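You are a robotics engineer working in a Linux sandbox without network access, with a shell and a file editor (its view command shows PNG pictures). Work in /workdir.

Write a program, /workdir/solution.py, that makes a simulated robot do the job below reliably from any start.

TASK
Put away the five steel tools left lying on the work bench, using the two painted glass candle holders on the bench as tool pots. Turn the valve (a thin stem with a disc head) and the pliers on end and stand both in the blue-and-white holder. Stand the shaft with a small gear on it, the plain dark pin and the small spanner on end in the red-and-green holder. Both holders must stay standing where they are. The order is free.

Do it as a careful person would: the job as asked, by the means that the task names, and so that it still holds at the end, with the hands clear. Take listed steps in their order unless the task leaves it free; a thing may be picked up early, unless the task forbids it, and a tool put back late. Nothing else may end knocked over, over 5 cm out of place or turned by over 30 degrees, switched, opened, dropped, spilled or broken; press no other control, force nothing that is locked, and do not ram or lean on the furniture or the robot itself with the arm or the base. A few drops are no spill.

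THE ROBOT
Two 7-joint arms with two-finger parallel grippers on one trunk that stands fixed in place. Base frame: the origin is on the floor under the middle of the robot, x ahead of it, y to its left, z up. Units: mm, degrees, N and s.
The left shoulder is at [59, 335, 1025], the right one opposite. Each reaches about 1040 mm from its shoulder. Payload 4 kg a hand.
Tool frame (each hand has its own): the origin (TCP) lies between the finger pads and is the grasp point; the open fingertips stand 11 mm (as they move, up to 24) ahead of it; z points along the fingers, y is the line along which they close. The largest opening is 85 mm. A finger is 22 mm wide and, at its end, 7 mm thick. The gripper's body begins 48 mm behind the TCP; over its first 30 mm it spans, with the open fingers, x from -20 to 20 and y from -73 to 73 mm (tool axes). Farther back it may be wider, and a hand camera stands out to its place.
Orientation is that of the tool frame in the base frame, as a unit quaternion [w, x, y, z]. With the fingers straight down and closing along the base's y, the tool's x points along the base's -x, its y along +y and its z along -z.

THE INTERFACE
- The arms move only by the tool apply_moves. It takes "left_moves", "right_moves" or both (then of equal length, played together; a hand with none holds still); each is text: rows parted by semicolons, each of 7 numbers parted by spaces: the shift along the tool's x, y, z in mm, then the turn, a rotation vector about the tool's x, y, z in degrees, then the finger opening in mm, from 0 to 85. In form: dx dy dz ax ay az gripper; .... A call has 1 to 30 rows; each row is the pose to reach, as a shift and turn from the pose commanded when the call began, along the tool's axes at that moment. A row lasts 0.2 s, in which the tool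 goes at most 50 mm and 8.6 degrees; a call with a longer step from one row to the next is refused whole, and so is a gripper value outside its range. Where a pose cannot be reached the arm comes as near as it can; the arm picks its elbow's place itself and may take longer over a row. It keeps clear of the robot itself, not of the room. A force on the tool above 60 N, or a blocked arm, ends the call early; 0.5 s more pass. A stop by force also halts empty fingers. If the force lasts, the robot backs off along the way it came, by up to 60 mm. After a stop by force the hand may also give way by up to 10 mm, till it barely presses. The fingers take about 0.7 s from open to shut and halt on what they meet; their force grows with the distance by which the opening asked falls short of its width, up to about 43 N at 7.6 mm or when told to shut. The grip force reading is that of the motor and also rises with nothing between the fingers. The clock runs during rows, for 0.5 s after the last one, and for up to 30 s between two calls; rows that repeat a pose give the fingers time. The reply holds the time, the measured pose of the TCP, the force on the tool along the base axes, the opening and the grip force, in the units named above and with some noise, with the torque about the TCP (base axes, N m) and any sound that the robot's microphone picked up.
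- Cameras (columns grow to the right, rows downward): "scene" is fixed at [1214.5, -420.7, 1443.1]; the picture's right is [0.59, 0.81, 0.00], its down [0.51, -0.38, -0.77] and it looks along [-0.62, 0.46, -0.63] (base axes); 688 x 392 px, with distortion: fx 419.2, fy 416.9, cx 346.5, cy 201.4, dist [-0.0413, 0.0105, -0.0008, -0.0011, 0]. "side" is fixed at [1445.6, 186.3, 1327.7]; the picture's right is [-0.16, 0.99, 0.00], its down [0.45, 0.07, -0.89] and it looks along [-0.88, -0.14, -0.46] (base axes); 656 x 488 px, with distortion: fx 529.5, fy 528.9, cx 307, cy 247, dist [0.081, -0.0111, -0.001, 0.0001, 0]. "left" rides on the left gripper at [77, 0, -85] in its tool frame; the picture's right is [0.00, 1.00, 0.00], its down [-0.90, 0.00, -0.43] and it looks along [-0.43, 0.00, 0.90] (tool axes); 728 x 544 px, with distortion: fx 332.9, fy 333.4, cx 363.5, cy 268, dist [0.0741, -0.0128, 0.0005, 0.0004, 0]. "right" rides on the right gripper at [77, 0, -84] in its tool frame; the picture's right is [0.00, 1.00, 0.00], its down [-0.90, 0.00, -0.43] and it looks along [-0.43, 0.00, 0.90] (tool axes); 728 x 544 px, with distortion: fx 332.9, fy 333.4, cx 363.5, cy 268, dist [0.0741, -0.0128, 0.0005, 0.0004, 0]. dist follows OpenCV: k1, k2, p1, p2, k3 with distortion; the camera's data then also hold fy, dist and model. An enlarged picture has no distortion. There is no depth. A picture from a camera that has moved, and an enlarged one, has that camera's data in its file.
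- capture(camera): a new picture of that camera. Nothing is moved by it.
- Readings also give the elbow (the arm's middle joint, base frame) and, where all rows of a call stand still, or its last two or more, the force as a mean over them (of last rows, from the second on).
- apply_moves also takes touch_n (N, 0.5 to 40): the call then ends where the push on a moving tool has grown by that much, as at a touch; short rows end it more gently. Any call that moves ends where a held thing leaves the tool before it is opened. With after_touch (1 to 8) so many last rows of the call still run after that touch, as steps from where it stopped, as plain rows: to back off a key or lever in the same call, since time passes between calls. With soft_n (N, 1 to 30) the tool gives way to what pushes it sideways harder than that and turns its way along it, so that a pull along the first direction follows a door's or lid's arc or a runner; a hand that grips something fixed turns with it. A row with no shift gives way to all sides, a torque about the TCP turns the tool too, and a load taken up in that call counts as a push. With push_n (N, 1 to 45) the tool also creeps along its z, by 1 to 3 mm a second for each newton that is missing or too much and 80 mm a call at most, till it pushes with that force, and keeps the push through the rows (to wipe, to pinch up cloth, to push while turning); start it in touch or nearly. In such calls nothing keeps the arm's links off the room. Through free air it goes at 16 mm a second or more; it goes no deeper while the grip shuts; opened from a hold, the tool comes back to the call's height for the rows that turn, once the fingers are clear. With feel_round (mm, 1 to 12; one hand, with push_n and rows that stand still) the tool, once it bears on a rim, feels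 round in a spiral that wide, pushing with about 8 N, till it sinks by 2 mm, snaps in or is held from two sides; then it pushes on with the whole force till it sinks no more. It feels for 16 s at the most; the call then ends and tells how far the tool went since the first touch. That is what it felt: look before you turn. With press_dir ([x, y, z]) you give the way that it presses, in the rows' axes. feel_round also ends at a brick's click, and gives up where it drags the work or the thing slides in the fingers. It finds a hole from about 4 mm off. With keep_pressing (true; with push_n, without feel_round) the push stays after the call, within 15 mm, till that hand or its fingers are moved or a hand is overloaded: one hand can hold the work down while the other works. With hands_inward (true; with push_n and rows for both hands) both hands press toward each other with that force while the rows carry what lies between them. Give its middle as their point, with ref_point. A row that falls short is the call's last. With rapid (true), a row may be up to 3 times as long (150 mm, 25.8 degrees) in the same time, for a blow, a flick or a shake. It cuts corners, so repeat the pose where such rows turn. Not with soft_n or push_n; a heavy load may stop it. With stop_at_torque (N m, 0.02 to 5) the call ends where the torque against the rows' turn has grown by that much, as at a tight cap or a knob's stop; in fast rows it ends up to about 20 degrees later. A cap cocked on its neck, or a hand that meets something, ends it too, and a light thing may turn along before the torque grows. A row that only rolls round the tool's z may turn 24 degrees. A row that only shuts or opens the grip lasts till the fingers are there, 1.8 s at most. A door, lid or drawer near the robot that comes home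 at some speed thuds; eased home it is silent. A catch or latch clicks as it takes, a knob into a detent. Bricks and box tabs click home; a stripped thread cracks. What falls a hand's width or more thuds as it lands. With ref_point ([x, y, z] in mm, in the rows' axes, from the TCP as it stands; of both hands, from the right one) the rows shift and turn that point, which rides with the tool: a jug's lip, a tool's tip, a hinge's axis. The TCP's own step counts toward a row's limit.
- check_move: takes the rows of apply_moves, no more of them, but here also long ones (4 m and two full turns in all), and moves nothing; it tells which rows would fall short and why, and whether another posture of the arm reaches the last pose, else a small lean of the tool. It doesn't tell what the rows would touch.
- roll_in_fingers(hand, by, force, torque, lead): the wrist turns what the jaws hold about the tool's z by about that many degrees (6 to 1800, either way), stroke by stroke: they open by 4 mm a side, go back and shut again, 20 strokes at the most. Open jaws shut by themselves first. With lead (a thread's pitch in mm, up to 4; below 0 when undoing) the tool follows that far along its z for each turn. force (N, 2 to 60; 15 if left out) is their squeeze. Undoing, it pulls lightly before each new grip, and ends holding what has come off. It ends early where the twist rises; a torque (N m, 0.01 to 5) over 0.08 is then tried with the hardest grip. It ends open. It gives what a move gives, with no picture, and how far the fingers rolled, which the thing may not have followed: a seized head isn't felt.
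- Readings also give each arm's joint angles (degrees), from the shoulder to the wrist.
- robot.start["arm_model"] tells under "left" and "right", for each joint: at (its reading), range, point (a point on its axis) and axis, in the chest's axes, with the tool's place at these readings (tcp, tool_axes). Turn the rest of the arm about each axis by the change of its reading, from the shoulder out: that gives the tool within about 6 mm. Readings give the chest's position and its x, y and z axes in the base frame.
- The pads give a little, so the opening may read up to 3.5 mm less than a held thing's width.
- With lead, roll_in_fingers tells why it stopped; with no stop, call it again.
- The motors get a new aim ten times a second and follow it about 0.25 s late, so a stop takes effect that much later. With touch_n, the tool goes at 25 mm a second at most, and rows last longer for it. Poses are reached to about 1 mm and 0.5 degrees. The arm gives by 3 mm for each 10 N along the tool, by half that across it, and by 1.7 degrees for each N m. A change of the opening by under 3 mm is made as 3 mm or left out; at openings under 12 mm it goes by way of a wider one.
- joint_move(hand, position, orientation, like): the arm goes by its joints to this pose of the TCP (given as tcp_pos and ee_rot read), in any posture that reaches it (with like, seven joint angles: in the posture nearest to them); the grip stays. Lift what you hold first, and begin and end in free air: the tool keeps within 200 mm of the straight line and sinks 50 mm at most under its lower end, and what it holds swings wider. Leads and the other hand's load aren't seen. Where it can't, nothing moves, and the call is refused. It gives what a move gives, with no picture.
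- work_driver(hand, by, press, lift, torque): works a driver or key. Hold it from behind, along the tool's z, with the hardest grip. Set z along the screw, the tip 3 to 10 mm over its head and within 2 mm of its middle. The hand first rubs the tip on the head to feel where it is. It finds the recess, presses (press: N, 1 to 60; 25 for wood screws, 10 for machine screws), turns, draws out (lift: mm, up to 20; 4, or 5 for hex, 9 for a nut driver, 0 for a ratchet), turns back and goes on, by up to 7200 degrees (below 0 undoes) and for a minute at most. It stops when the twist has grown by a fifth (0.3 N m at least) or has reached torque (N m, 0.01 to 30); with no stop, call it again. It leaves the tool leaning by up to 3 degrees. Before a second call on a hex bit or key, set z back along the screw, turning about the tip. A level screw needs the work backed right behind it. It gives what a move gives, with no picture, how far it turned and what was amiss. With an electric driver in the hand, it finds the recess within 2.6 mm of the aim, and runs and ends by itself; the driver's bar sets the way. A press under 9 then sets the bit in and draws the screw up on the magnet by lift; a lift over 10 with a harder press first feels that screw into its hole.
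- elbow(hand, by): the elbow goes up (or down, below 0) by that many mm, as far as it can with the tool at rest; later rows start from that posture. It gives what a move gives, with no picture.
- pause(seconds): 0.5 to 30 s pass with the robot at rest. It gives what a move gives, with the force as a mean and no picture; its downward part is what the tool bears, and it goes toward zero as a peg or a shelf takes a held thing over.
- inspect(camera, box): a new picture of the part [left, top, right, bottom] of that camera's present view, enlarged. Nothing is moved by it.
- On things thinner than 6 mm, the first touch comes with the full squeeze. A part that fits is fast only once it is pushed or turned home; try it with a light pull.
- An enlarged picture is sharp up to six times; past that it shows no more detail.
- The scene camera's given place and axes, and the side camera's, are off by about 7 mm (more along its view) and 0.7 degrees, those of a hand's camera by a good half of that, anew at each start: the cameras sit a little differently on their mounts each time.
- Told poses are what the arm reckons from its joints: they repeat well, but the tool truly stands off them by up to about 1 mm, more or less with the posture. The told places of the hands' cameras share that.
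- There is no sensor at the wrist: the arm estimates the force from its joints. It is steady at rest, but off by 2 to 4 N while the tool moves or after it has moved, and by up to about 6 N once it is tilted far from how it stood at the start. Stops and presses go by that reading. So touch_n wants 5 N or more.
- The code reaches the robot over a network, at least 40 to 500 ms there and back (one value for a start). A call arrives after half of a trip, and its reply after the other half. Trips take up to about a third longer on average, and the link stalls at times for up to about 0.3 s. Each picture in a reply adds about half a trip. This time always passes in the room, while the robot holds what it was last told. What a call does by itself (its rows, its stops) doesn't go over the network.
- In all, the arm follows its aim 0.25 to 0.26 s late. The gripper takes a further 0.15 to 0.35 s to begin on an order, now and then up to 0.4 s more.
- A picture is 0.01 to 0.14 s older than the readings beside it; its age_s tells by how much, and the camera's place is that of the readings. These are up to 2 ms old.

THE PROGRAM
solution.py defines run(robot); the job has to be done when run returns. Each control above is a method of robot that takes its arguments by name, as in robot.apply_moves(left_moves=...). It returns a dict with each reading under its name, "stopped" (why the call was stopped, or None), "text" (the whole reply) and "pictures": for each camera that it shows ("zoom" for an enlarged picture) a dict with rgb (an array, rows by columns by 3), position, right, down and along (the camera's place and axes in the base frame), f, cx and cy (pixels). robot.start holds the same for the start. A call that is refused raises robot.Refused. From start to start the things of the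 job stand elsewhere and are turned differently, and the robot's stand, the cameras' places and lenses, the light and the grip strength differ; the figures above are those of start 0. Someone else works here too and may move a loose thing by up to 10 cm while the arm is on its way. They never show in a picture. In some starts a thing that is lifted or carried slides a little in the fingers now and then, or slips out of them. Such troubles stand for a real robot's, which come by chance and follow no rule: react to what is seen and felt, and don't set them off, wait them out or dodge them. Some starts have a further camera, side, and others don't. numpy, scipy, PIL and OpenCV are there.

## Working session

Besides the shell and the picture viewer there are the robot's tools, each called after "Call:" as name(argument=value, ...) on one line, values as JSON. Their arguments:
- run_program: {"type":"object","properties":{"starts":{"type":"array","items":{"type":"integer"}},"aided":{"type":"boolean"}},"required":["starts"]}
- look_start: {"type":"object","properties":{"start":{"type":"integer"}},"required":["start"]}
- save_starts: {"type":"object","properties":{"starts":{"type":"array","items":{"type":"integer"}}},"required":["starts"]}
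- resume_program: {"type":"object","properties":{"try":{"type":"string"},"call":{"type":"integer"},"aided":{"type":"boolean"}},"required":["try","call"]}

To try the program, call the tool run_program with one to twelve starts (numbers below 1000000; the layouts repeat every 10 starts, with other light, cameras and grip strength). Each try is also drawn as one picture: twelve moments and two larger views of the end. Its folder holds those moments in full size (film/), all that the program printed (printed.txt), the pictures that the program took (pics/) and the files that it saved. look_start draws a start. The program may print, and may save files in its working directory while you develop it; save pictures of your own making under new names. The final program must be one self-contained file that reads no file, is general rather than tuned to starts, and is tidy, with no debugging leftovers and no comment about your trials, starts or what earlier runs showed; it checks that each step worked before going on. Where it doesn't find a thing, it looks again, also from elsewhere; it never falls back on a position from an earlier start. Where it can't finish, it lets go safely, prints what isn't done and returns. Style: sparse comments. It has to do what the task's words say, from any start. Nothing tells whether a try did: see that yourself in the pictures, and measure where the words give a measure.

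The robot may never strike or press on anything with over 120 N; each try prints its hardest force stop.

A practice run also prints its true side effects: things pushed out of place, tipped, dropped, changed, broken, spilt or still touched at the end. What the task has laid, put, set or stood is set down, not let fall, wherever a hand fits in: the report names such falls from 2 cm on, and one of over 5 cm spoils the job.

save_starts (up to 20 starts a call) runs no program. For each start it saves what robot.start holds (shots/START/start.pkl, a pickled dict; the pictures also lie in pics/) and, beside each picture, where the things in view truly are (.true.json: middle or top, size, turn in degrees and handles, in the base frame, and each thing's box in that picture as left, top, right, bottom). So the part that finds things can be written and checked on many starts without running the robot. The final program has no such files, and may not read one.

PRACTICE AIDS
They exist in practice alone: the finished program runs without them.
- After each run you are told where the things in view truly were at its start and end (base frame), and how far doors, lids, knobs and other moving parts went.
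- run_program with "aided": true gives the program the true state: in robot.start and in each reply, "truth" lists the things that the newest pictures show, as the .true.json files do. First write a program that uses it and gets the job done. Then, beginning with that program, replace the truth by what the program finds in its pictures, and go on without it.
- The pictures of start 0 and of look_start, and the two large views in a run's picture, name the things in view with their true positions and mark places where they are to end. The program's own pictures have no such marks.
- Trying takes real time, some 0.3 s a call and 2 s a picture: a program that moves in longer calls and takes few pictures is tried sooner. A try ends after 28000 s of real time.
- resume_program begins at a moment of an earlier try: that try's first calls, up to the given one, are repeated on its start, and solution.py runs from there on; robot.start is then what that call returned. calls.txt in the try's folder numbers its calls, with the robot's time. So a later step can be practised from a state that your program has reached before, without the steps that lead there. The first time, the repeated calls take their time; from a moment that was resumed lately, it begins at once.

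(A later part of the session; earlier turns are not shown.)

View /workdir/runs/031_start306/film.png

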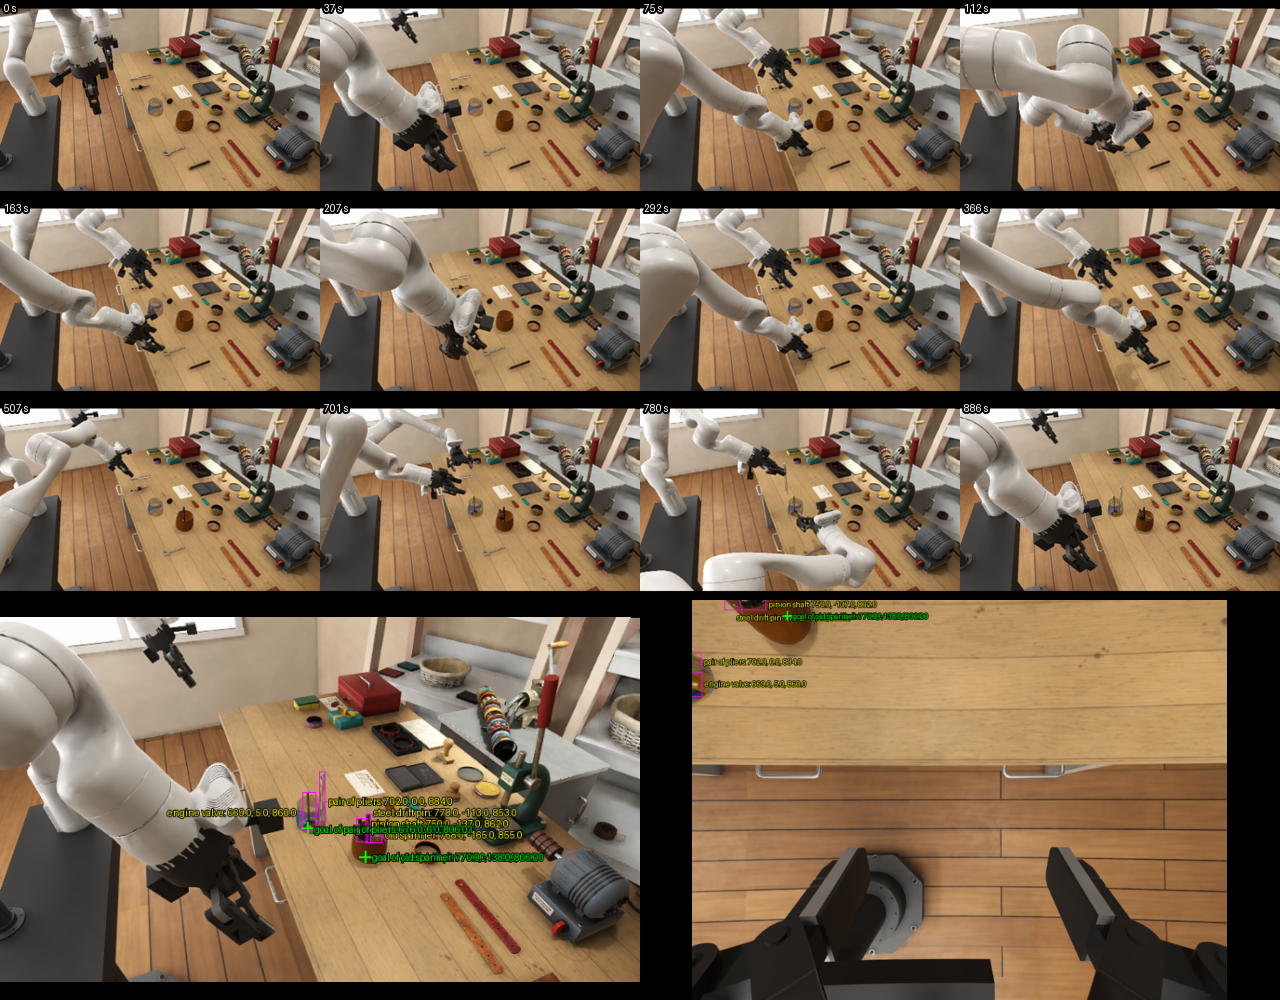

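```bash
cd /workdir; cat solution.py | sed -n 620,1050p
```

```text
def in_sight(views, point):
    return [v for v in views if lookup(v.free, v.project(point + np.array([[30, 0, 0], [-30, 0, 0], [0, 30, 0], [0, -30, 0]]))).any()]


def area(near, span, step):
    if near is None:
        return np.arange(440, 1040, step), np.arange(-720, 720, step)
    return np.arange(near[0] - span, near[0] + span, step), np.arange(near[1] - span, near[1] + span, step)


class BenchMap:
    """The bench as first seen: how far places are from its edge and from things other than the tools, and their colours."""
    STEP = 2

    def __init__(self, views, bench):
        self.points = grid(*area(None, 0, self.STEP), bench)
        self.wood = cv2.medianBlur((fused(views, 'wood', self.points) > 0.7).astype(np.uint8), 5)
        _, labels, stats, _ = cv2.connectedComponentsWithStats(cv2.morphologyEx(self.wood, cv2.MORPH_OPEN, np.ones((17, 17))))
        top = (labels == 1 + stats[1:, cv2.CC_STAT_AREA].argmax()).astype(np.uint8)
        cv2.fillConvexPoly(top, cv2.convexHull(cv2.findNonZero(top)), 1)
        self.top, self.bare = self.distances(np.maximum.accumulate(top, 0)), None
        colour = fused(views, 'colour', self.points)
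        self.low, self.high = cv2.erode(colour, np.ones((3, 3))) - [0.15, 0], cv2.dilate(colour, np.ones((3, 3)))

    def distances(self, mask):
        return cv2.distanceTransform(mask, cv2.DIST_L2, 5) * self.STEP

    def discount_tools(self, scene):
        self.bare = self.distances(self.wood | (scene.to_tools(self.points) < 24))

    def at(self, image, points):
        return lookup(image, (points[..., :2] - self.points[0, 0, :2])[..., ::-1] / self.STEP)

    def covers(self, points):
        return self.at(self.top, points) > 0

    def discount_clutter(self, view, bench):
        """What still looks as it did at first is no tool."""
        points, colour = view.plane_points(bench), view.maps['colour']
        beyond = np.maximum(self.at(self.low, points) - colour, colour - self.at(self.high, points)).max(-1)
        view.maps['steel'] *= np.maximum(ramp(beyond, 0.1, 0.25), ramp(self.at(self.bare, points), 2, 5))


def lying_tools(views, tool, bench, bench_map, expected=None, count=8, step=1.5):
    """Places where the tool may lie, anywhere or round an expected pose: (quality, pose)."""
    xs, ys = area(None if expected is None else expected[:3, 3], 120, step)
    points = grid(xs, ys, bench + tool.height)
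    steel = fused(views, 'steel', points)
    n = int((tool.half + 14) / step)
    best, yaws = np.full(steel.shape, -9, np.float32), np.zeros(steel.shape)
    for yaw in range(0, 360, 4):
        shape = np.zeros((2 * n + 1,) * 2, np.uint8)
        for piece in tool.pieces:
            corners = (piece.reshape(-1, 3) @ turn(UP, yaw).T)[:, 1::-1] / step + n
            cv2.fillConvexPoly(shape, cv2.convexHull(np.round(corners * 16).astype(np.int32)), 1, shift=4)
        band = cv2.dilate(shape, cv2.getStructuringElement(cv2.MORPH_ELLIPSE, (9, 9))) - shape
        score = cv2.filter2D(steel, -1, (shape / shape.sum() - band / band.sum()).astype(np.float32), borderType=cv2.BORDER_CONSTANT)
        yaws[score > best] = yaw
        best = np.maximum(best, score)

    def place(x):
        height = tool.height - tool.half * np.radians(slope - tool.slope)
        return poses_of(turn(UP, x[:, 2]) @ turn([0, 1, 0], slope), np.c_[x[:, :2], np.full(len(x), bench + height)])

    best *= bench_map.covers(points + [abs(tool.balance), 0, 0])
    starts = [(xs[i], ys[j], yaws[i, j] + flip) for i, j, score in peaks(best, count, 25) if score > 0.25 for flip in (0, 180)]
    if expected is not None:
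        starts.append((*expected[:2, 3], bearing(expected[:, 0])))
    for start in starts:
        middle, axis = np.array([*start[:2], bench]), heading(start[2])
        seeing = in_sight(views, middle)
        if seeing and bench_map.covers(middle + tool.balance * axis):
            # A stem that sticks out over the bench's edge dips further.
            slope = tool.slope / max(0.3, bench_map.covers(middle + np.linspace(-tool.half, tool.half)[:, None] * axis).mean())
            x, quality, seen = fit(seeing, tool.pieces, place, start, [3, 3, 3], [1.5, 1.5, 1.5], 'steel')
            yield quality * min(1, seen * len(seeing) / 0.75), place(x[None])[0]


def fit_holder(views, holder, bench, near, span):
    def place(x):
        return poses_of(np.eye(3), np.c_[x, np.full(len(x), bench)])

    x, quality, seen = fit(views, holder.pieces, place, near[:2], [span, span], [2, 2], 'colour', spacing=4)
    T = place(x[None])
    edges = [Outline(v, holder.pieces, T[0], 4).contrast(T, 2.5, holder.name) for v in views]
    tint = sum(e.sum() for e, _ in edges) / max(sum(s.sum() for _, s in edges), 1)
    return min(quality, tint) * min(1, seen * len(views) / 0.5), T[0, :3, 3]


def standing_holder(views, holder, bench, near=None, span=170, step=3.):
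    """The best place for the holder: (quality, middle of its foot)."""
    xs, ys = area(near, span, step)
    n = int(75 / step)
    r = np.hypot(*np.mgrid[-n:n + 1, -n:n + 1]) * step
    wall, around = (np.abs(r - 33) < 4).astype(np.float32), (r > 55) & (r < 75)
    kernel = wall / wall.sum() - 0.6 * (around / around.sum()).astype(np.float32)
    score = 9
    for z in (12, 40, 68):
        points = grid(xs, ys, bench + z)
        tint = fused(views, holder.name, points)
        if holder.name == 'blue':
            tint = tint * (1 - fused(views, 'red', points))
        score = np.minimum(score, cv2.filter2D(tint, -1, kernel))
    found = [(0, None)]
    for i, j, _ in peaks(score, 6, 14):
        seeing = in_sight(views, np.array([xs[i], ys[j], bench + 40]))
        if seeing:
            found.append(fit_holder(seeing, holder, bench, np.array([xs[i], ys[j]]), 12))
    return max(found, key=lambda f: f[0])


def fit_held(view, tool, hand, held, pinch):
    """Fits slides along the pads and a pivot between them: (quality, the tool's pose in the hand)."""
    slides = np.array([held[:3, 0], np.cross(held[:3, 0], [0, 1, 0])])

    def in_hand(x):
        R = turn([0, 1, 0], x[:, 2])
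        return poses_of(R, pinch - R @ pinch + x[:, :2] @ slides) @ held

    def attempt(pivot, spans):
        x, quality, seen = fit([view], tool.pieces, lambda x: hand @ in_hand(x), [0, 0, pivot], spans, [2, 2, 2], 'change', 0.004, end_weight=4)
        return quality * min(1, seen / 0.4), in_hand(x[None])[0], seen

    best = attempt(0, (14, 8, 12))
    if best[0] < 0.6 and best[2] > 0.3:
        best = max([best] + [attempt(pivot, (24, 14, 10)) for pivot in range(-60, 61, 20)], key=lambda f: f[0])
    return best[:2]


def fit_standing(view, tool, holder):
    """Fits a released tool, which may have swung round on the rim or slid to a flatter lean: (quality, pose)."""
    rings = view.project(holder.pieces[0] + holder.centre).astype(np.int32)
    wall = np.zeros(view.free.shape, np.uint8)
    cv2.fillConvexPoly(wall, cv2.convexHull(rings.reshape(-1, 2)), 1)
    cv2.fillConvexPoly(wall, cv2.convexHull(rings[-1]), 0)
    view.free *= 1 - wall
    up = rise_of(tool.pose)
    foot = tool.pose[:3, 3] - tool.half * up - holder.centre
    outward, depth = unit(foot * [1, 1, 0]), holder.HEIGHT - holder.FLOOR
    lean = np.degrees(np.arctan2(up @ outward, up[2]))

    def place(x):
        slide = depth * (np.tan(np.radians(lean + x[:, 1])) - np.tan(np.radians(lean))) - x[:, 2]
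        R, swing = turn(np.cross(UP, outward), x[:, 1]), turn(UP, x[:, 0])
        middle = foot - slide[:, None] * outward + R @ up * tool.half
        return poses_of(swing @ R @ tool.pose[:3, :3], holder.centre + (swing @ middle[..., None])[..., 0])

    def attempt(swing, more):
        x, quality, seen = fit([view], tool.pieces, place, [swing, more, 2], [30, 6, 4], [5, 2, 2], 'change', 0.004)
        return quality * min(1, seen / 0.2), place(x[None])[0]

    best = max((attempt(0, more) for more in (2, 18, 34)), key=lambda f: f[0])
    if best[0] < 0.8:
        best = max([best] + [attempt(swing, 34) for swing in range(60, 360, 60)], key=lambda f: f[0])
    return best


def bearing(v):
    return np.degrees(np.arctan2(v[1], v[0]))


def apart(a, b):
    return np.abs((np.subtract(a, b) + 180) % 360 - 180)


def tight(room, wanted):
    return max(0, wanted - room) ** 2 / wanted


class Scene:
    """What stands in the way, as it is known now."""

    def __init__(self, bench, bench_map, holders, tools):
        self.bench, self.map = bench, bench_map
        self.holders = [h for h in holders if h.centre is not None]
        self.tools = [t for t in tools if t.pose is not None]
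        self.tree = cKDTree(np.vstack([carry(t.pose, t.points) for t in self.tools] + [np.zeros((1, 3))]))

    def to_holders(self, points):
        return np.min([h.distance(points) for h in self.holders] + [np.full(points.shape[:-1], 999.)], 0)

    def to_tools(self, points, within=120):
        return np.minimum(self.tree.query(points, distance_upper_bound=within)[0], within)

    def room(self, centres, radii, within=120):
        return np.minimum(self.to_holders(centres), self.to_tools(centres, within)) - radii

    def hand_room(self, poses, opening):
        """Least clearance of the hand; its fingers may come down to the bench."""
        balls = hand_balls(opening)
        centres, radii = carry(poses, balls[:, :3]), balls[:, 3]
        body = radii > 10
        return min(self.room(centres[..., ~body, :], radii[~body], 18).min(), self.room(centres[..., body, :], radii[body], 64).min(),
                   (centres[..., body, 2] - radii[body]).min() - self.bench - 3)


def pinch_point(lean, side, width, height):
    """Middle of the pad's level section at a height over its lowest corner, in the tool frame."""
    s, c = np.sin(np.radians(abs(lean))), np.cos(np.radians(lean))
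    run = min(22, height / max(s, 1e-6))
    return np.array([side * (1 if lean >= 0 else -1) * (run / 2 - 11), 0, tip_ahead(width) - (height - run * s / 2) / c])


def grasp_of(tool, choice, bench):
    """Hand pose for the grasp, and the tool's pose in the hand once the pads have squared it.

    The fingers lean toward the tool's foot; with side 1 the camera is on the foot's side too."""
    end, x, width, lean, side, yaw, roll = choice
    toward_foot = unit(end * tool.pose[:3, 0] * [1, 1, 0])
    s, c = np.sin(np.radians(lean)), np.cos(np.radians(lean))
    z, across = s * toward_foot - c * UP, side * (c * toward_foot + s * UP)
    square = np.column_stack([across, np.cross(z, across), z])
    point = tool.pose[:3, 3] + x * tool.pose[:3, 0]
    opening = width + 16 + abs(yaw) / 3
    depth = point[2] - bench - 0.5 - (opening / 2 + 7) * abs(np.sin(np.radians(roll)))
    pinch = pinch_point(lean, side, width, max(1, depth))
    R = turn(UP, yaw) @ turn(toward_foot, roll) @ square
    return SimpleNamespace(choice=choice, end=end, width=width, opening=opening, pose=pose(R, point - R @ pinch), pinch=pinch,
                           held=np.linalg.inv(pose(square, point - square @ pinch)) @ tool.pose)


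def grasps(arms, tool, scene, grips, leans):
    """Grasps within reach, cheapest first."""
    out = []
    skews = [(yaw, 0) for yaw in (0, 7, -7, 14, -14)]
    if not tool.flat:
        skews += [(yaw, roll) for yaw in (14, -14, 22, -22) for roll in (6, -6)]
    for (end, x, width), lean, side, (yaw, roll), arm in itertools.product(grips, leans, (1, -1), skews, arms):
        if yaw and width > 20:  # The pads would not square a round head.
            continue
        if tool.pose[2, 3] + x * tool.pose[2, 0] < scene.bench + 1:
            continue
        g = grasp_of(tool, (end, x, width, lean, side, yaw, roll), scene.bench)
        stretch = arm.chain.stretch(g.pose)
        if stretch < REACH + 8:
            g.arm = arm
            g.cost = 0.7 * leans.index(lean) + (side < 0) + abs(yaw) / 4 + abs(roll) / 2 + max(0, stretch - 690) / 30
            out.append(g)
    return sorted(out, key=lambda g: g.cost)


def approach(g, scene):
    """Adds the way to a grasp and its cost; false if there is none."""
    chain = g.arm.chain
    for height, back in ((50, 45), (100, 20)):
        g.look = chain.drawn_in(shifted(g.pose, height * UP - back * g.pose[:3, 2]))
        way = [g.look, shifted(g.pose, 8 * UP), g.pose, chain.drawn_in(shifted(g.pose, 50 * UP))]
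        room = min(scene.hand_room(between(way, 10), g.opening), scene.hand_room(g.look, 85) - 3)
        if room > 3:
            break
    g.postures = chain.postures(way, g.arm.joints) if room > 1.5 else []
    g.cost += tight(room, 7) + tight(scene.map.at(scene.map.bare, carry(g.pose, fingertips(g.opening))).min(), 4)
    return bool(g.postures)


def stances(tool, holder, g):
    """Poses of the tool in a holder at the origin, leaning on the rim toward +x, the hand's heading twisted from that.

    The foot stands near the wall, since a tool that leans far slides on the glass."""
    held_z = unit(g.held[2, :3] * [0, 1, 1])
    own = np.column_stack([[-g.end, 0, 0], held_z, np.cross([-g.end, 0, 0], held_z)])
    twists = (0,) if tool.stands else [way + by for way in (0, 180) for by in (0, 15, -15, 30, -30, 50, -50)]
    for more, twist in itertools.product((0,) if tool.stands else (0, 3, 6), twists):
        up = turn([0, 1, 0], tool.rest_lean + more) @ UP
        out = unit(heading(twist) - up * (heading(twist) @ up))
        T = pose(np.column_stack([up, out, np.cross(up, out)]) @ own.T, up * tool.half)
        T[2, 3] += holder.FLOOR - carry(T, tool.points)[:, 2].min()
        shifts = np.arange(0, 32, 0.25)[:, None] * heading(0)
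        gaps = holder.distance(carry(T, tool.points) + holder.centre + shifts[:, None]).min(1)
        askew = min(apart(twist, 0), apart(twist, 180))
        yield shifted(T, -7 * heading(0) if tool.stands else shifts[np.argmax(gaps < tool.gap) - 1]), askew / (20 if tool.flat else 35) + more / 1.5


def release_width(tool, g, p, scene):
    """A round tool gets as much room as there is, so that no pad drags it if it rolls."""
    for width in () if tool.flat else (g.width + 24, g.width + 19, g.width + 14):
        balls = hand_balls(width)
        if (scene.hand_room(between([p.pose, p.away], 10), width) > 3
                and (scene.to_tools(carry(p.pose, balls[:, :3])) - balls[:, 3]).min() > 8):
            return width
    return g.width + 9


def placement(tool, holder, g, scene, near, shunned=(), limit=np.inf, like=None):
    """The best way to stand the held tool in the holder, or None."""
    chain, from_tool = g.arm.chain, np.linalg.inv(g.held)
    inside = [t for t in scene.tools if t.stored and t.holder == holder.name]
    taken = [bearing(rise_of(t.pose)) for t in inside if not t.stands]
    slots = [s for s in tool.slots if all(apart(s, a) > 40 for a in taken)] or tool.slots
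    options = []
    for local, cost in stances(tool, holder, g):
        for direction in range(-175, 180, 10):
            T = pose(turn(UP, direction), holder.centre) @ local
            P = T @ from_tool
            stretch = chain.stretch(shifted(P, (holder.HEIGHT + 8) * UP))
            if stretch < REACH and P[2, 2] < 0.05:
                foot = T[:3, 3] - rise_of(T) * tool.half
                extra = sum(4 * max(0, 1 - np.linalg.norm(foot - f) / 12) for f in shunned)
                extra += 0 if like is None else np.abs(P[:3, :3] - like[:3, :3]).max() * 4
                options.append((cost + extra + min(apart(slots, direction).min() / 20, 3) + max(0, stretch - 690) / 30, direction, T, P, foot))
    release, rated = g.width + 9, []
    fingers = hand_balls(release)
    fingers = fingers[fingers[:, 3] < 12]
    for cost, direction, T, P, foot in sorted(options, key=lambda o: o[0])[:400]:
        if cost > min([limit] + [r[0] + 0.7 for r in rated]):
            break
        away = shifted(P, 55 * unit(0.5 * UP - P[:3, 2]))
        room = scene.hand_room(between([P, away], 10), release)
        if room < 1:
            continue
        ways, crowding = [], tight((scene.to_tools(carry(P, fingers[:, :3]), 24) - fingers[:, 3]).min(), 12)
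        for inward in (0, -5) if tool.stands else (2, 6, 11):
            aside = -inward * heading(direction)
            way = [shifted(P, aside + (holder.HEIGHT + 8) * UP), shifted(P, aside + 16 * UP), shifted(P, 5 * rise_of(T))]
            poses = between(way + [P], 8)
            points = carry(poses @ g.held, tool.points)
            walls = scene.to_holders(points).min(1)
            ways.append((tight(min(room, scene.hand_room(poses, g.width)), 6) + crowding + 0.6 * tight(scene.to_tools(points, 9).min() - 1, 7)
                         + tight(walls[:-4].min(), 6) + 3 * tight(walls.min(), 1) + abs(inward) / 100, way))
        squeeze, way = min(ways, key=lambda w: w[0])
        rated.append((cost + squeeze, SimpleNamespace(tool_pose=T, pose=P, way=way, away=away, foot=foot)))
    top = max([holder.centre[2] + holder.HEIGHT + 15] + [carry(t.pose, t.points)[:, 2].max() for t in inside])
    outward, best = unit((holder.centre - chain.shoulder) * [1, 1, 0]), None
    for cost, p in sorted(rated, key=lambda r: r[0])[:6]:
        if best and cost > best.cost:
            break
        p.stage = chain.drawn_in(shifted(p.pose, (top + 15 - p.foot[2]) * UP - 25 * outward))
        p.postures = chain.postures([p.stage] + p.way + [p.pose, p.away], near)
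        if p.postures:
            p.cost = cost + 0.3 * p.postures[0][0]
            best = p if best is None or p.cost < best.cost else best
    return best


def plan_transfer(arms, tool, holder, scene, others, limit=14):
    """The cheapest grasp from which the tool can be stood in its holder, or None."""
    best, places = None, {}
    for g in grasps(arms, tool, scene, tool.grips, tool.leans):
        if g.cost + 1.2 > limit:
            break
        if not approach(g, scene):
            continue
        hold = g.arm, g.choice[:5]
        if hold not in places:
            places[hold] = placement(tool, holder, g, others, g.postures[0][2], limit=limit - g.cost)
        g.place = places[hold]
        if g.place:
            total = g.cost + 0.3 * g.postures[0][0] + g.place.cost + 2 * tool.tried.count((g.arm, g.choice[:4]))
            if total < limit:
                best, limit = g, total
    return best


def resting_places(arm, tool, held, holder, scene, near):
    """Bare places to lay a held tool, handiest for its next grasp first: (way down, postures)."""
    axis = np.linspace(-tool.half, tool.half, 7)[:, None] * [1, 0, 0]
    from_tool, options = np.linalg.inv(held), []
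    for x, y, yaw in itertools.product(range(600, 800, 25), range(-520, 521, 40), range(0, 360, 30)):
        T = tool.lying(x, y, yaw, scene.bench)
        if (T @ from_tool)[2, 2] > 0:
            T = T @ np.diag([1., -1, -1, 1])
        if arm.chain.stretch(T @ from_tool) < REACH - 10:
            awkward = min(apart(yaw + 90 - 90 * end, 0) / 40 for end, _, _ in tool.grips)
            options.append((awkward + np.hypot(x - 720, (y - holder.centre[1]) / 3) / 60, T))
    if not options:
        return
    poses = np.array([T for _, T in sorted(options, key=lambda o: o[0])])
    points = carry(poses, axis)
    clear = (scene.map.at(scene.map.bare, points) > 26) & (scene.map.at(scene.map.top, points) > 45) & (scene.room(points, 0) > 50)
    for T in poses[clear.all(1)][:40]:
        P = T @ from_tool
        way = [arm.chain.drawn_in(shifted(P, 50 * UP)), P]
        if scene.hand_room(between(way, 10), 60) > 5:
            postures = arm.chain.postures(way, near)
            if postures:
                yield way, postures


def arm_gap(centres, radii, other, postures):
    theirs, sizes = other.chain.balls(postures, 85)
    big, mine = sizes > 5.5, radii > 5.5
    theirs, sizes = theirs[:, big].reshape(-1, 3), np.tile(sizes[big], len(postures))
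    return (np.linalg.norm(centres[:, mine, None] - theirs, axis=-1) - sizes - radii[mine, None]).min((1, 2)) - 12


DETOURS = sorted(itertools.product((0, 70, -70, -150), (0, 90, -90), (0, 35, 70, 110, 160)),
                 key=lambda d: d[2] + 0.5 * abs(d[1]) + (0.5 * d[0] if d[0] > 0 else -0.9 * d[0]))


def route(arm, other, goal, scene, extra=0):
    """Postures that lead to the goal with the hand near a straight line, as low as is clear; or None."""
    chain, start = arm.chain, arm.joints
    held = None if arm.tool is None else carry(arm.held, arm.tool.points[::6])
    wrong = [h for h in scene.holders if arm.tool is not None and h.name != arm.tool.holder]

    def room(q):
        centres, radii = chain.balls(q, arm.width, held)
        things = np.minimum(scene.room(centres, radii, 85), centres[..., 2] - radii - scene.bench).min(1)
        return np.minimum(things, arm_gap(centres, radii, other, other.joints[None]))

    def prudent(T):
        """The held tool stays over the bench and passes over no holder but its own."""
        points = carry(T, held)
        inland = scene.map.at(scene.map.top, points.mean(1))
        return (inland.min() > min(inland[0], inland[-1], 90) - 25
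                and all(np.linalg.norm(points[..., :2] - h.centre[:2], axis=-1).min() > 45 for h in wrong))

    ends = chain.forward(np.array([start, goal]))[0][:, :3, 3]
    at_ends, fallback = room(np.array([start, goal])), None
    for detour in DETOURS:
        n = max(int(np.abs(goal - start).max() / 0.8) + 1, int(np.linalg.norm(ends[1] - ends[0]) / 260) + 1, 3 if any(detour) else 1) + extra
        t = np.arange(n + 1)[:, None] / n
        way = start + t * (goal - start)
        if n > 1:
            T = chain.forward(way)[0]
            T[:, :3, 3] = ends[0] + t * (ends[1] - ends[0]) + detour * np.minimum(1, 3.5 * np.minimum(t, 1 - t))
            q, ok = chain.solve(np.array([chain.drawn_in(x) for x in T]), way)
            ok[[0, -1]] = False
            ok &= np.abs(q - way).max(1) < 0.9
            way[ok] = q[ok]
        dense = np.vstack([np.linspace(a, b, 12) for a, b in zip(way, way[1:])])
        T = chain.forward(dense)[0]
        tcp = T[:, :3, 3]
        wanted = np.min([np.full(len(dense), 24.)] + [r - 3 + 0.15 * np.linalg.norm(tcp - e, axis=1) for r, e in zip(at_ends, ends)], 0)
        if tcp[:, 0].max() < max(ends[:, 0].max(), 780) + 50 and (room(dense) > wanted).all():
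            if held is None or prudent(T):
                return way[1:]
            fallback = way[1:] if fallback is None else fallback
    return fallback
```

```bash
cd /workdir; cat solution.py | sed -n 1050,1459p
```

```text
def lookouts(arm, target, across):
    """Hand poses from which the camera sees the target against the bench, looking along +-across; cheapest first."""
    out = []
    for azimuth, distance, pitch, roll in itertools.product(range(-180, 180, 15), (300, 380, 460), (30, 42), (0, 180)):
        place = target - distance * (np.cos(np.radians(pitch)) * heading(azimuth) - np.sin(np.radians(pitch)) * UP)
        T = camera_at(place, azimuth, 90 - pitch + (17 if roll else -17), roll)
        if 380 < arm.chain.stretch(T) < 705 and place[0] < 860:
            out.append((8 * (1 - abs(unit(target - place) @ across)) + distance / 200, T))
    return sorted(out, key=lambda o: o[0])


# Camera place, azimuth, tilt and roll for the left hand; mirrored for the right.
OWN_SIDE = [((440, 340, 1150), -5, 18, 0), ((690, 270, 1160), -20, 14, -90), ((560, 300, 1200), 0, 26, 180)]
MIDDLE = ((660, 70, 1160), -25, 22, 180)
PARKED = ((500, 400, 1200), 0, 25, 180)


def station(arm, place, azimuth, tilt, roll):
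    return camera_at(np.multiply(place, [1, arm.side, 1]), azimuth * arm.side, tilt, roll * arm.side)


def shift_between(tool, a, b):
    return np.linalg.norm(carry(a, tool.points) - carry(b, tool.points), axis=1).max()


class Job:
    def __init__(self, robot):
        readings = dict(robot.start)
        self.arms = [Arm(robot, name, readings) for name in ('left', 'right')]
        self.holders = {'red': Holder('red', 1.05), 'blue': Holder('blue', 1)}
        self.tools = make_tools()
        self.calibration, self.bench_map, self.felt, self.wood = None, None, False, {}

    @property
    def bench(self):
        return self.calibration.x[12]

    def other(self, arm):
        return self.arms[arm is self.arms[0]]

    def scene(self, without=None):
        return Scene(self.bench, self.bench_map, self.holders.values(), [t for t in self.tools if t is not without])

    def contents(self, holder):
        return [t for t in self.tools if t.stored and t.holder == holder.name]

    def look(self, arm, box=None):
        view = View(arm.picture(box), arm.name, arm.mount)
        view.box = box
        fingers = hand_balls(arm.width)
        fingers = fingers[(fingers[:, 2] > -95) & (fingers[:, 0] < 30)]
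        view.hide(carry(arm.pose, fingers[:, :3]), fingers[:, 3] + 3)
        other = self.other(arm)
        centres, radii = other.chain.balls(other.joints[None], other.width)
        centres = carry(other.pose @ np.linalg.inv(other.chain.forward(other.joints[None])[0][0]), centres[0])
        ahead = (centres - view.pos) @ view.rot[:, 2] > 60
        view.hide(centres[ahead], radii[ahead] + 3)
        if self.bench_map:
            view.set_wood(self.wood[arm.name])
            self.bench_map.discount_clutter(view, self.bench)
        return view

    def travel(self, arm, goal, postures=None):
        postures = postures or arm.chain.postures([goal], arm.joints)
        for (_, q, _), extra in itertools.product(postures[:4], (0, 2)):
            way = route(arm, self.other(arm), q, self.scene(), extra) if self.calibration else [q]
            if way is None:
                continue
            try:
                for step in way[:-1]:
                    arm.swing(step)
                return arm.swing(q, goal)
            except Refusal:
                continue
        raise Refusal(f'no clear way for the {arm.name} arm')

    def park(self, arm):
        goal = station(arm, *PARKED)
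        if np.abs(arm.pose - goal).max() > 3:
            self.travel(arm, goal)

    def views_from(self, arm, spots):
        for spot in spots:
            try:
                self.travel(arm, station(arm, *spot))
            except Refusal:
                continue
            yield self.look(arm)

    def survey(self):
        views = [view for arm in self.arms for view in self.views_from(arm, OWN_SIDE)]
        for arm in self.arms:
            views += self.views_from(arm, [MIDDLE])
            self.park(arm)
        self.calibration = Calibration(views)
        for arm in self.arms:
            arm.mount = self.calibration.mount(arm.name)
            self.wood[arm.name] = np.median(np.vstack([v.bench_colours(self.bench) for v in views if v.hand == arm.name]), 0)
        for view in views:
            view.set_wood(self.wood[view.hand])
        self.bench_map = BenchMap(views, self.bench)
        for holder in self.holders.values():
            self.spot_holder(views, holder)
        self.spot(views, self.tools)
        self.bench_map.discount_tools(self.scene())
        for tool in self.scene().tools:
            tool.last_seen = tool.pose[:3, 3]

    def spot_holder(self, views, holder):
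        """Finds a holder, where it was or else anywhere; what stands in it goes along."""
        quality, centre = (0, None) if holder.centre is None else fit_holder(views, holder, self.bench, holder.centre, 12)
        holder.seen = quality > 0.22
        if not holder.seen:
            quality, centre = standing_holder(views, holder, self.bench)
            holder.seen = quality > 0.3
        if holder.seen:
            for tool in self.contents(holder):
                tool.pose = shifted(tool.pose, centre - holder.centre)
            holder.centre = centre
        return holder.seen

    def spot(self, views, tools, expected=None, margin=0):
        """Finds lying tools; no two things share a place, and the expected pose wins a near tie."""
        found = []
        for tool in tools:
            tool.pose = None
            for quality, T in lying_tools(views, tool, self.bench, self.bench_map, expected):
                quality -= tool.doubt(T[:3, 3])
                if quality > tool.least + margin:
                    found.append((quality + 0.12 * (expected is not None and shift_between(tool, T, expected) < 9), tool, T))
        for quality, tool, T in sorted(found, key=lambda f: -f[0]):
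            if tool.pose is None and np.mean(self.scene().room(carry(T, tool.points), 0) < 4) < 0.2:
                tool.pose = T
        return all(tool.pose is not None for tool in tools)

    def viewpoints(self, near):
        """Ever more views: from where the hands are, from over the place, from all round."""
        views = [self.look(arm) for arm in self.arms]
        yield views
        near = (720, 0) if near is None else near
        first, second = sorted(self.arms, key=lambda arm: -arm.side * near[1])
        place = (np.clip(near[0] - 40, 520, 720), np.clip(first.side * near[1], 60, 520), self.bench + 350)
        for arm, spots in ((first, [(place, -20 * (place[1] < 200), 22, 180), *OWN_SIDE, MIDDLE]), (second, [MIDDLE, *OWN_SIDE])):
            self.park(self.other(arm))
            for view in self.views_from(arm, spots):
                views.append(view)
                yield views

    def search(self, tool):
        for views in self.viewpoints(tool.last_seen):
            if (self.spot(views, [tool], margin=0.1 if len(views) < 5 else 0)
                    or any(self.spot([view], [tool], margin=0.1) for view in views[0 if len(views) == 2 else -1:])):
                return
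        if len(tool.not_at) < 3 and self.spot(views, [tool], margin=-0.1):
            return
        centre = self.holders[tool.holder].centre
        if tool.last_seen is not None and np.linalg.norm((tool.last_seen - centre)[:2]) < 60:
            raise Missing(f'the {tool.name} was last seen over its holder and may be hidden in it')
        raise Missing(f'the {tool.name} was not found')

    def feel_bench(self, arm, g):
        """Lowers the fingertips onto the bench and off it again; gives the height at which they touched."""
        touched = arm.line(shifted(g.pose, -10 * UP), step=1, touch_n=7)
        height = carry(arm.pose, fingertips(arm.width))[:, 2].min()
        arm.nudge(3 * UP)
        if self.felt and not touched and self.bench_map.at(self.bench_map.top, g.pose[:3, 3]) < 30:
            return self.bench
        if not touched or height > self.bench + (2.5 if self.felt else 8):
            raise Trouble('the fingers did not come down on the bench')
        if not self.felt:
            before, self.felt = self.bench, True
            self.calibration.fit(felt_height=height - 0.3)
            for a in self.arms:
                a.mount = self.calibration.mount(a.name)
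            for holder in self.scene().holders:
                holder.centre[2] += self.bench - before
            for tool in self.scene().tools:
                tool.pose[2, 3] += self.bench - before
        return height

    def aim(self, tool, g):
        """Looks at the tool from where the hand is, and moves the grasp to the place seen; false if it is not seen."""
        before = tool.pose
        if not self.spot([self.look(g.arm)], [tool], before):
            return False
        tool.last_seen = tool.pose[:3, 3]
        if shift_between(tool, tool.pose, before) > 9:
            tool.tried.pop()
            raise Trouble(f'the {tool.name} is not where it was')
        fresh = grasp_of(tool, g.choice, self.bench)
        g.pose, g.held = fresh.pose, fresh.held
        return True

    def hover(self, g):
        arm, other = g.arm, self.other(g.arm)
        if arm_gap(*arm.chain.balls(np.array(g.postures[0][1:]), 85), other, other.joints[None]).min() < 45:
            self.park(other)
        try:
            self.travel(arm, g.look, g.postures)
        except Refusal:
            self.park(other)
            self.travel(arm, g.look, g.postures)

    def pick(self, tool, g):
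        arm, place = g.arm, tool.pose[:3, 3]
        if not self.aim(tool, g):
            tool.not_at.append(place)
            raise Trouble(f'the {tool.name} is gone from its place')
        arm.fingers(g.opening)
        arm.go(shifted(g.pose, 12 * UP), touch_n=12)
        height = self.feel_bench(arm, g)
        self.aim(tool, g)  # In the hand's shadow the tool may not show; the width of the grip tells then.
        arm.go(shifted(g.pose, (height - self.bench) * UP))
        arm.fingers(0)
        tool.pose = None
        if abs(arm.width - g.width) > 4:
            raise Trouble(f'the fingers missed the {tool.name}')
        arm.tool, arm.held, arm.taken_at, tool.not_at = tool, g.held, g.pose, []
        arm.go(arm.chain.drawn_in(shifted(g.pose, 45 * UP)), step=10)

    def post(self, g, holder, start):
        """Brings the free hand to where it sees the holder, and across the other's pads above it; false if it cannot."""
        observer, p, target = self.other(g.arm), g.place, holder.centre + 110 * UP
        busy = np.vstack([g.arm.joints, np.linspace(start, p.postures[0][1], 6), p.postures[0][2]])
        options, scene = [], self.scene()
        for cost, T in lookouts(observer, target, unit(p.pose[:3, 1] * [1, 1, 0]))[:80]:
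            for strain, q, _ in observer.chain.postures([T], observer.joints)[:1]:
                centres, radii = observer.chain.balls(q[None], 85)
                if arm_gap(centres, radii, g.arm, busy)[0] > 45 and scene.room(centres, radii).min() > 50:
                    options.append((cost + 0.25 * strain, T, q))
            if len(options) > 7:
                break
        for cost, T, q in sorted(options, key=lambda o: o[0]):
            try:
                self.travel(observer, T, [(0, q, q)])
                return True
            except Refusal:
                continue
        self.park(observer)
        return False

    def watch(self, arm, holder, backdrop):
        """Looks with both cameras and updates the holder's place; gives the free hand's view."""
        own, view = self.look(arm), self.look(self.other(arm), backdrop.box)
        if not (self.spot_holder([own, view], holder) or self.spot_holder([own, self.look(self.other(arm))], holder)):
            raise Trouble(f'the {holder.name} holder is not where it was')
        view.compare(backdrop)
        return view

    def measure(self, g, view):
        """Updates the way the tool sits in the fingers."""
        arm, tool = g.arm, g.arm.tool
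        quality, held = fit_held(view, tool, arm.pose, g.held, g.pinch)
        if quality > 0.35:
            arm.held = g.held = held

    def lower(self, tool, g, holder, backdrop):
        """Lowers the held tool onto the holder's floor; gives the placement reached."""
        arm, p, shunned = g.arm, g.place, []
        self.travel(arm, p.stage, p.postures)
        for _ in range(9):
            self.measure(g, self.watch(arm, holder, backdrop))
            p = placement(tool, holder, g, self.scene(), arm.joints, shunned, like=p.pose)
            if p is None:
                break
            up, centre = rise_of(p.tool_pose), holder.centre
            off_line = shift_between(tool, arm.pose @ g.held, p.way[0] @ g.held)
            if np.abs(p.postures[0][1] - arm.joints).max() > 0.5 or np.linalg.norm(arm.pose[:2, 3] - p.stage[:2, 3]) > 50:
                self.travel(arm, p.stage, p.postures)
            arm.go(p.way[0], touch_n=12)
            if off_line > 8:
                continue
            (arm.line(p.way[1], step=5, touch_n=8) or arm.line(p.way[2], step=2, touch_n=8)
             or arm.line(shifted(p.pose, -8 * up), step=1, touch_n=5))
            height = arm.pose[2, 3] - p.pose[2, 3]
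            self.watch(arm, holder, backdrop)
            if height < 12 and np.linalg.norm(holder.centre - centre) < 6:
                return p
            shunned.append(p.foot)
            arm.go(p.way[0], step=8)
            arm.go(p.stage)
        raise Trouble(f'the {tool.name} did not go into its holder')

    def backdrop(self, tool, g, holder):
        """The free hand's view of the holder before the tool comes, and the share of the tool's way that it shows."""
        observer, top = self.other(g.arm), g.place.stage[2, 3] - self.bench
        view = self.look(observer, observer.box(holder.centre + (top / 2 + 10) * UP, top / 2 + 55))
        view.hide(carry(g.arm.pose @ g.held, tool.points), 5)
        way = carry(np.array([g.place.stage, g.place.way[0]]) @ g.held, tool.points)
        return view, lookup(view.free, view.project(way)).mean()

    def stand(self, tool, g, holder, backdrop):
        arm = g.arm
        p = self.lower(tool, g, holder, backdrop)
        arm.tool, tool.pose, tool.last_seen, tool.stored = None, p.tool_pose, holder.centre, True
        arm.fingers(release_width(tool, g, p, self.scene(tool)))
        arm.go(p.away, step=8)
        arm.go(arm.chain.drawn_in(shifted(p.away, 50 * UP)))
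        arm.fingers(85)
        view = self.watch(arm, holder, backdrop)
        quality, T = fit_standing(view, tool, holder)
        if quality < 0.35:
            tool.pose, tool.stored = None, False
            raise Trouble(f'the {tool.name} is not seen in its holder')
        if shift_between(tool, T, tool.pose) > 15:
            tool.pose = T

    def resting_places(self, arm, tool, held, near):
        return resting_places(arm, tool, held, self.holders[tool.holder], self.scene(tool), near)

    def lay_down(self, arm):
        """Lays the held tool on a handy place, or else where it was taken."""
        self.park(self.other(arm))
        back = [arm.chain.drawn_in(shifted(arm.taken_at, 100 * UP)), arm.taken_at]
        for (above, down), postures in itertools.chain(self.resting_places(arm, arm.tool, arm.held, arm.joints),
                                                       [(back, arm.chain.postures(back, arm.joints))]):
            try:
                self.travel(arm, above, postures)
            except Refusal:
                continue
            arm.line(shifted(down, 8 * UP), step=5, touch_n=8) or arm.line(shifted(down, -8 * UP), step=1, touch_n=6)
            arm.tool.last_seen, arm.tool = (down @ arm.held)[:3, 3], None
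            return self.clear(arm)
        raise Trouble(f'no place to lay down the {arm.tool.name}')

    def move_handier(self, tool):
        """Takes the tool in any way and lays it where it can be taken for standing."""
        scene, leans = self.scene(), (15, 0, 30, 45, 56)
        for g in (g for grip in tool.spare_grips for g in grasps(self.arms, tool, scene, [(1, *grip), (-1, *grip)], leans)):
            if tool.tried.count((g.arm, g.choice[:4])) < 2 and approach(g, scene):
                if next(self.resting_places(g.arm, tool, g.held, g.postures[0][2]), None):
                    tool.tried.append((g.arm, g.choice[:4]))
                    self.hover(g)
                    self.pick(tool, g)
                    return self.lay_down(g.arm)
        tool.pose = None
        raise Trouble(f'no way to take the {tool.name}')

    def clear(self, arm):
        """Lifts the hand, and what it holds, over the holders; an empty hand opens."""
        if arm.tool is None and arm.opening == 0:
            arm.fingers(arm.width + 16)
        rise = self.bench + 130 - arm.pose[2, 3]
        if arm.tool is not None:
            rise = max(rise, self.bench + 100 - carry(arm.pose @ arm.held, arm.tool.points)[:, 2].min())
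        if rise > 0:
            arm.line(arm.chain.drawn_in(shifted(arm.pose, rise * UP)), step=12)
        if arm.tool is None and arm.opening < 85:
            arm.fingers(85)

    def free_hands(self):
        for arm in self.arms:
            self.clear(arm)
        for arm in self.arms:
            if arm.tool is not None:
                self.lay_down(arm)

    def put_away(self, tool):
        holder = self.holders[tool.holder]
        self.free_hands()
        if not holder.seen and not any(self.spot_holder(views, holder) for views in self.viewpoints(holder.centre)):
            raise Missing(f'the {holder.name} holder was not found')
        if tool.pose is None:
            self.search(tool)
        g = plan_transfer(self.arms, tool, holder, self.scene(), self.scene(tool))
        if g is None:
            return self.move_handier(tool)
        tool.tried.append((g.arm, g.choice[:4]))
        self.hover(g)
        posted = self.post(g, holder, g.postures[0][2])
        self.pick(tool, g)
        backdrop, shown = self.backdrop(tool, g, holder) if posted else (None, 0)
        if shown < 0.6:
            stage = g.place.stage
            self.travel(g.arm, shifted(stage, -45 * unit(stage[:3, 2] * [1, 1, 0])), g.place.postures)
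            if not posted:
                self.post(g, holder, g.arm.joints)
            backdrop, _ = self.backdrop(tool, g, holder)
        self.stand(tool, g, holder, backdrop)


def attempt(step, *arguments):
    """Gives what went wrong, or None."""
    try:
        step(*arguments)
    except (Trouble, ValueError, IndexError, cv2.error) as why:
        print(f'Setback: {why}.')
        return why


def run(robot):
    job = Job(robot)
    if attempt(job.survey) and attempt(job.survey):
        print('Nothing is put away: the bench was not found.')
        return
    troubles = {}
    for tool in job.tools * 2:
        for _ in range(7):
            if tool.stored:
                break
            troubles[tool] = attempt(job.put_away, tool)
            if isinstance(troubles[tool], Missing):
                break
    attempt(job.free_hands)
    for arm in job.arms:
        attempt(job.park, arm)
    for tool in job.tools:
        if not tool.stored:
            print(f'The {tool.name} is not known to be in its holder: {troubles[tool]}.')
```

```bash
cd /workdir; sed -n 1,90p runs/031_start306/calls.txt | cut -c1-260
```

```text
1 2.2 s joint_move
2 2.3 s capture
3 6.4 s joint_move
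4 6.6 s capture
5 13.1 s joint_move
6 13.2 s capture
7 15.3 s joint_move
8 15.4 s capture
9 19.5 s joint_move
10 19.6 s capture
11 26.1 s joint_move
12 26.2 s capture
13 28.4 s joint_move
14 28.5 s capture
15 31.6 s joint_move
16 33.6 s joint_move
17 33.7 s capture
18 36.9 s joint_move
19 55.9 s joint_move
20 58.2 s joint_move
21 60.3 s joint_move
22 62.7 s joint_move
23 65.5 s joint_move
24 69.0 s joint_move
25 69.1 s capture
26 71.3 s apply_moves
27 75.0 s apply_moves
28 80.2 s apply_moves
29 80.9 s apply_moves
30 83.5 s apply_moves
31 85.5 s apply_moves
32 87.8 s joint_move
33 90.0 s joint_move
34 93.1 s joint_move
35 95.8 s joint_move
36 98.9 s joint_move
37 102.2 s joint_move
38 106.1 s joint_move
39 109.2 s joint_move
40 112.0 s joint_move
41 114.9 s joint_move
42 115.0 s capture
43 117.2 s apply_moves
44 120.9 s apply_moves
45 125.8 s apply_moves
46 126.6 s apply_moves
47 129.2 s apply_moves
48 131.0 s apply_moves
49 136.2 s joint_move
50 141.0 s joint_move
51 144.0 s joint_move
52 146.6 s joint_move
53 148.9 s joint_move
54 151.3 s joint_move
55 154.5 s joint_move
56 156.8 s joint_move
57 159.7 s joint_move
58 163.2 s joint_move
59 163.3 s capture
60 165.5 s apply_moves
61 169.1 s apply_moves
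62 174.1 s apply_moves
63 175.0 s apply_moves
64 177.6 s apply_moves
65 179.3 s apply_moves
66 183.1 s joint_move
67 185.8 s joint_move
68 190.1 s joint_move
69 193.2 s joint_move
70 196.6 s joint_move
71 201.5 s joint_move
72 204.2 s joint_move
73 207.3 s joint_move
74 210.1 s joint_move
75 213.0 s joint_move
76 213.1 s capture
77 215.2 s apply_moves
78 219.0 s apply_moves
79 223.9 s apply_moves
80 224.9 s apply_moves
81 227.4 s apply_moves
82 229.0 s apply_moves
83 232.6 s joint_move
84 233.7 s joint_move
85 233.8 s capture
86 236.1 s apply_moves
87 239.7 s apply_moves
88 244.9 s apply_moves
89 245.6 s apply_moves
90 248.2 s apply_moves
```

```bash
cd /workdir; ls runs/031_start306/pics | head -30; cat runs/031_start306/pics/$(ls runs/031_start306/pics | grep json | sed -n 5p); ls dev src; cat dev/build.py; grep -n "dev\b" src/*.py | head -60
```

```text
000_left.json
000_left.png
000_right.json
000_right.png
000_scene.json
000_scene.png
000_side.json
000_side.png
002_left.json
002_left.png
005_left.json
005_left.png
008_left.json
008_left.png
010_right.json
010_right.png
013_right.json
013_right.png
016_right.json
016_right.png
018_left.json
018_left.png
022_right.json
022_right.png
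034_right.json
034_right.png
058_left.json
058_left.png
081_right.json
081_right.png
{"position": [440.3, 340.3, 1150.1], "right": [0.0878, 0.9961, -0.0001], "down": [0.7224, -0.0636, 0.6886], "along": [0.6859, -0.0605, -0.7252], "f": 332.9, "cx": 363.5, "cy": 268.0, "fy": 333.4, "dist": [0.0741, -0.0128, 0.0005, 0.0004, 0], "model": "radial", "age_s": 0.088}dev:
base.py
base0.py
build.py
cam.py
dn.py
e1.py
e2.py
e3.py
e4.py
e5.py
e6.py
e7.py
e8.py
ed.py
final_a.py
final_b.py
geo.py
hyb.py
kin.py
lg.sh
lib.py
mont.py
old_60_job.py
pics.py
rec.py
replay.py
sim.py
sm.py
sol_008.py
sol_011.py
sol_014.py
sol_015.py
sol_017.py
t1.py
t10.py
t11.py
t12.py
t13.py
t14.py
t15.py
t16.py
t17.py
t18.py
t19.py
t2.py
t3.py
t4.py
t5.py
t6.py
t7.py
t8.py
t9.py
tr.py

src:
10_geo.py
20_arm.py
30_view.py
40_find.py
50_plan.py
60_job.py
import glob,re,sys
dev='final' not in sys.argv
imports,body=set(),[]
for f in sorted(glob.glob('/workdir/src/[0-8]*.py')):
    lines=[]
    for l in open(f).read().split('\n'):
        if re.match(r'(import|from) \S+',l): imports.add(l)
        elif dev or not l.endswith('#D'): lines.append(l)
    body.append('\n'.join(lines).strip('\n'))
std=[l for l in imports if l.split()[1] in('itertools','types','copy','dataclasses')]
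key=lambda l:(l.startswith('from'),l.split()[1])
head='"""Stands five steel tools on end in two candle holders."""\n'+'\n'.join(sorted(std,key=key))+'\n\n'+'\n'.join(sorted(imports-set(std),key=key))+'\n\n'
text=head+'\n\n\n'.join(body)+'\n'
if dev: text+='\n\n'+open('/workdir/dev/rec.py').read()
for a in sys.argv[1:]:
    if a.endswith('.py'): text+='\n\n'+open(a).read()
open('/workdir/solution.py','w').write(text); compile(text,'solution.py','exec'); print(len(text.split('\n')),'lines')
```

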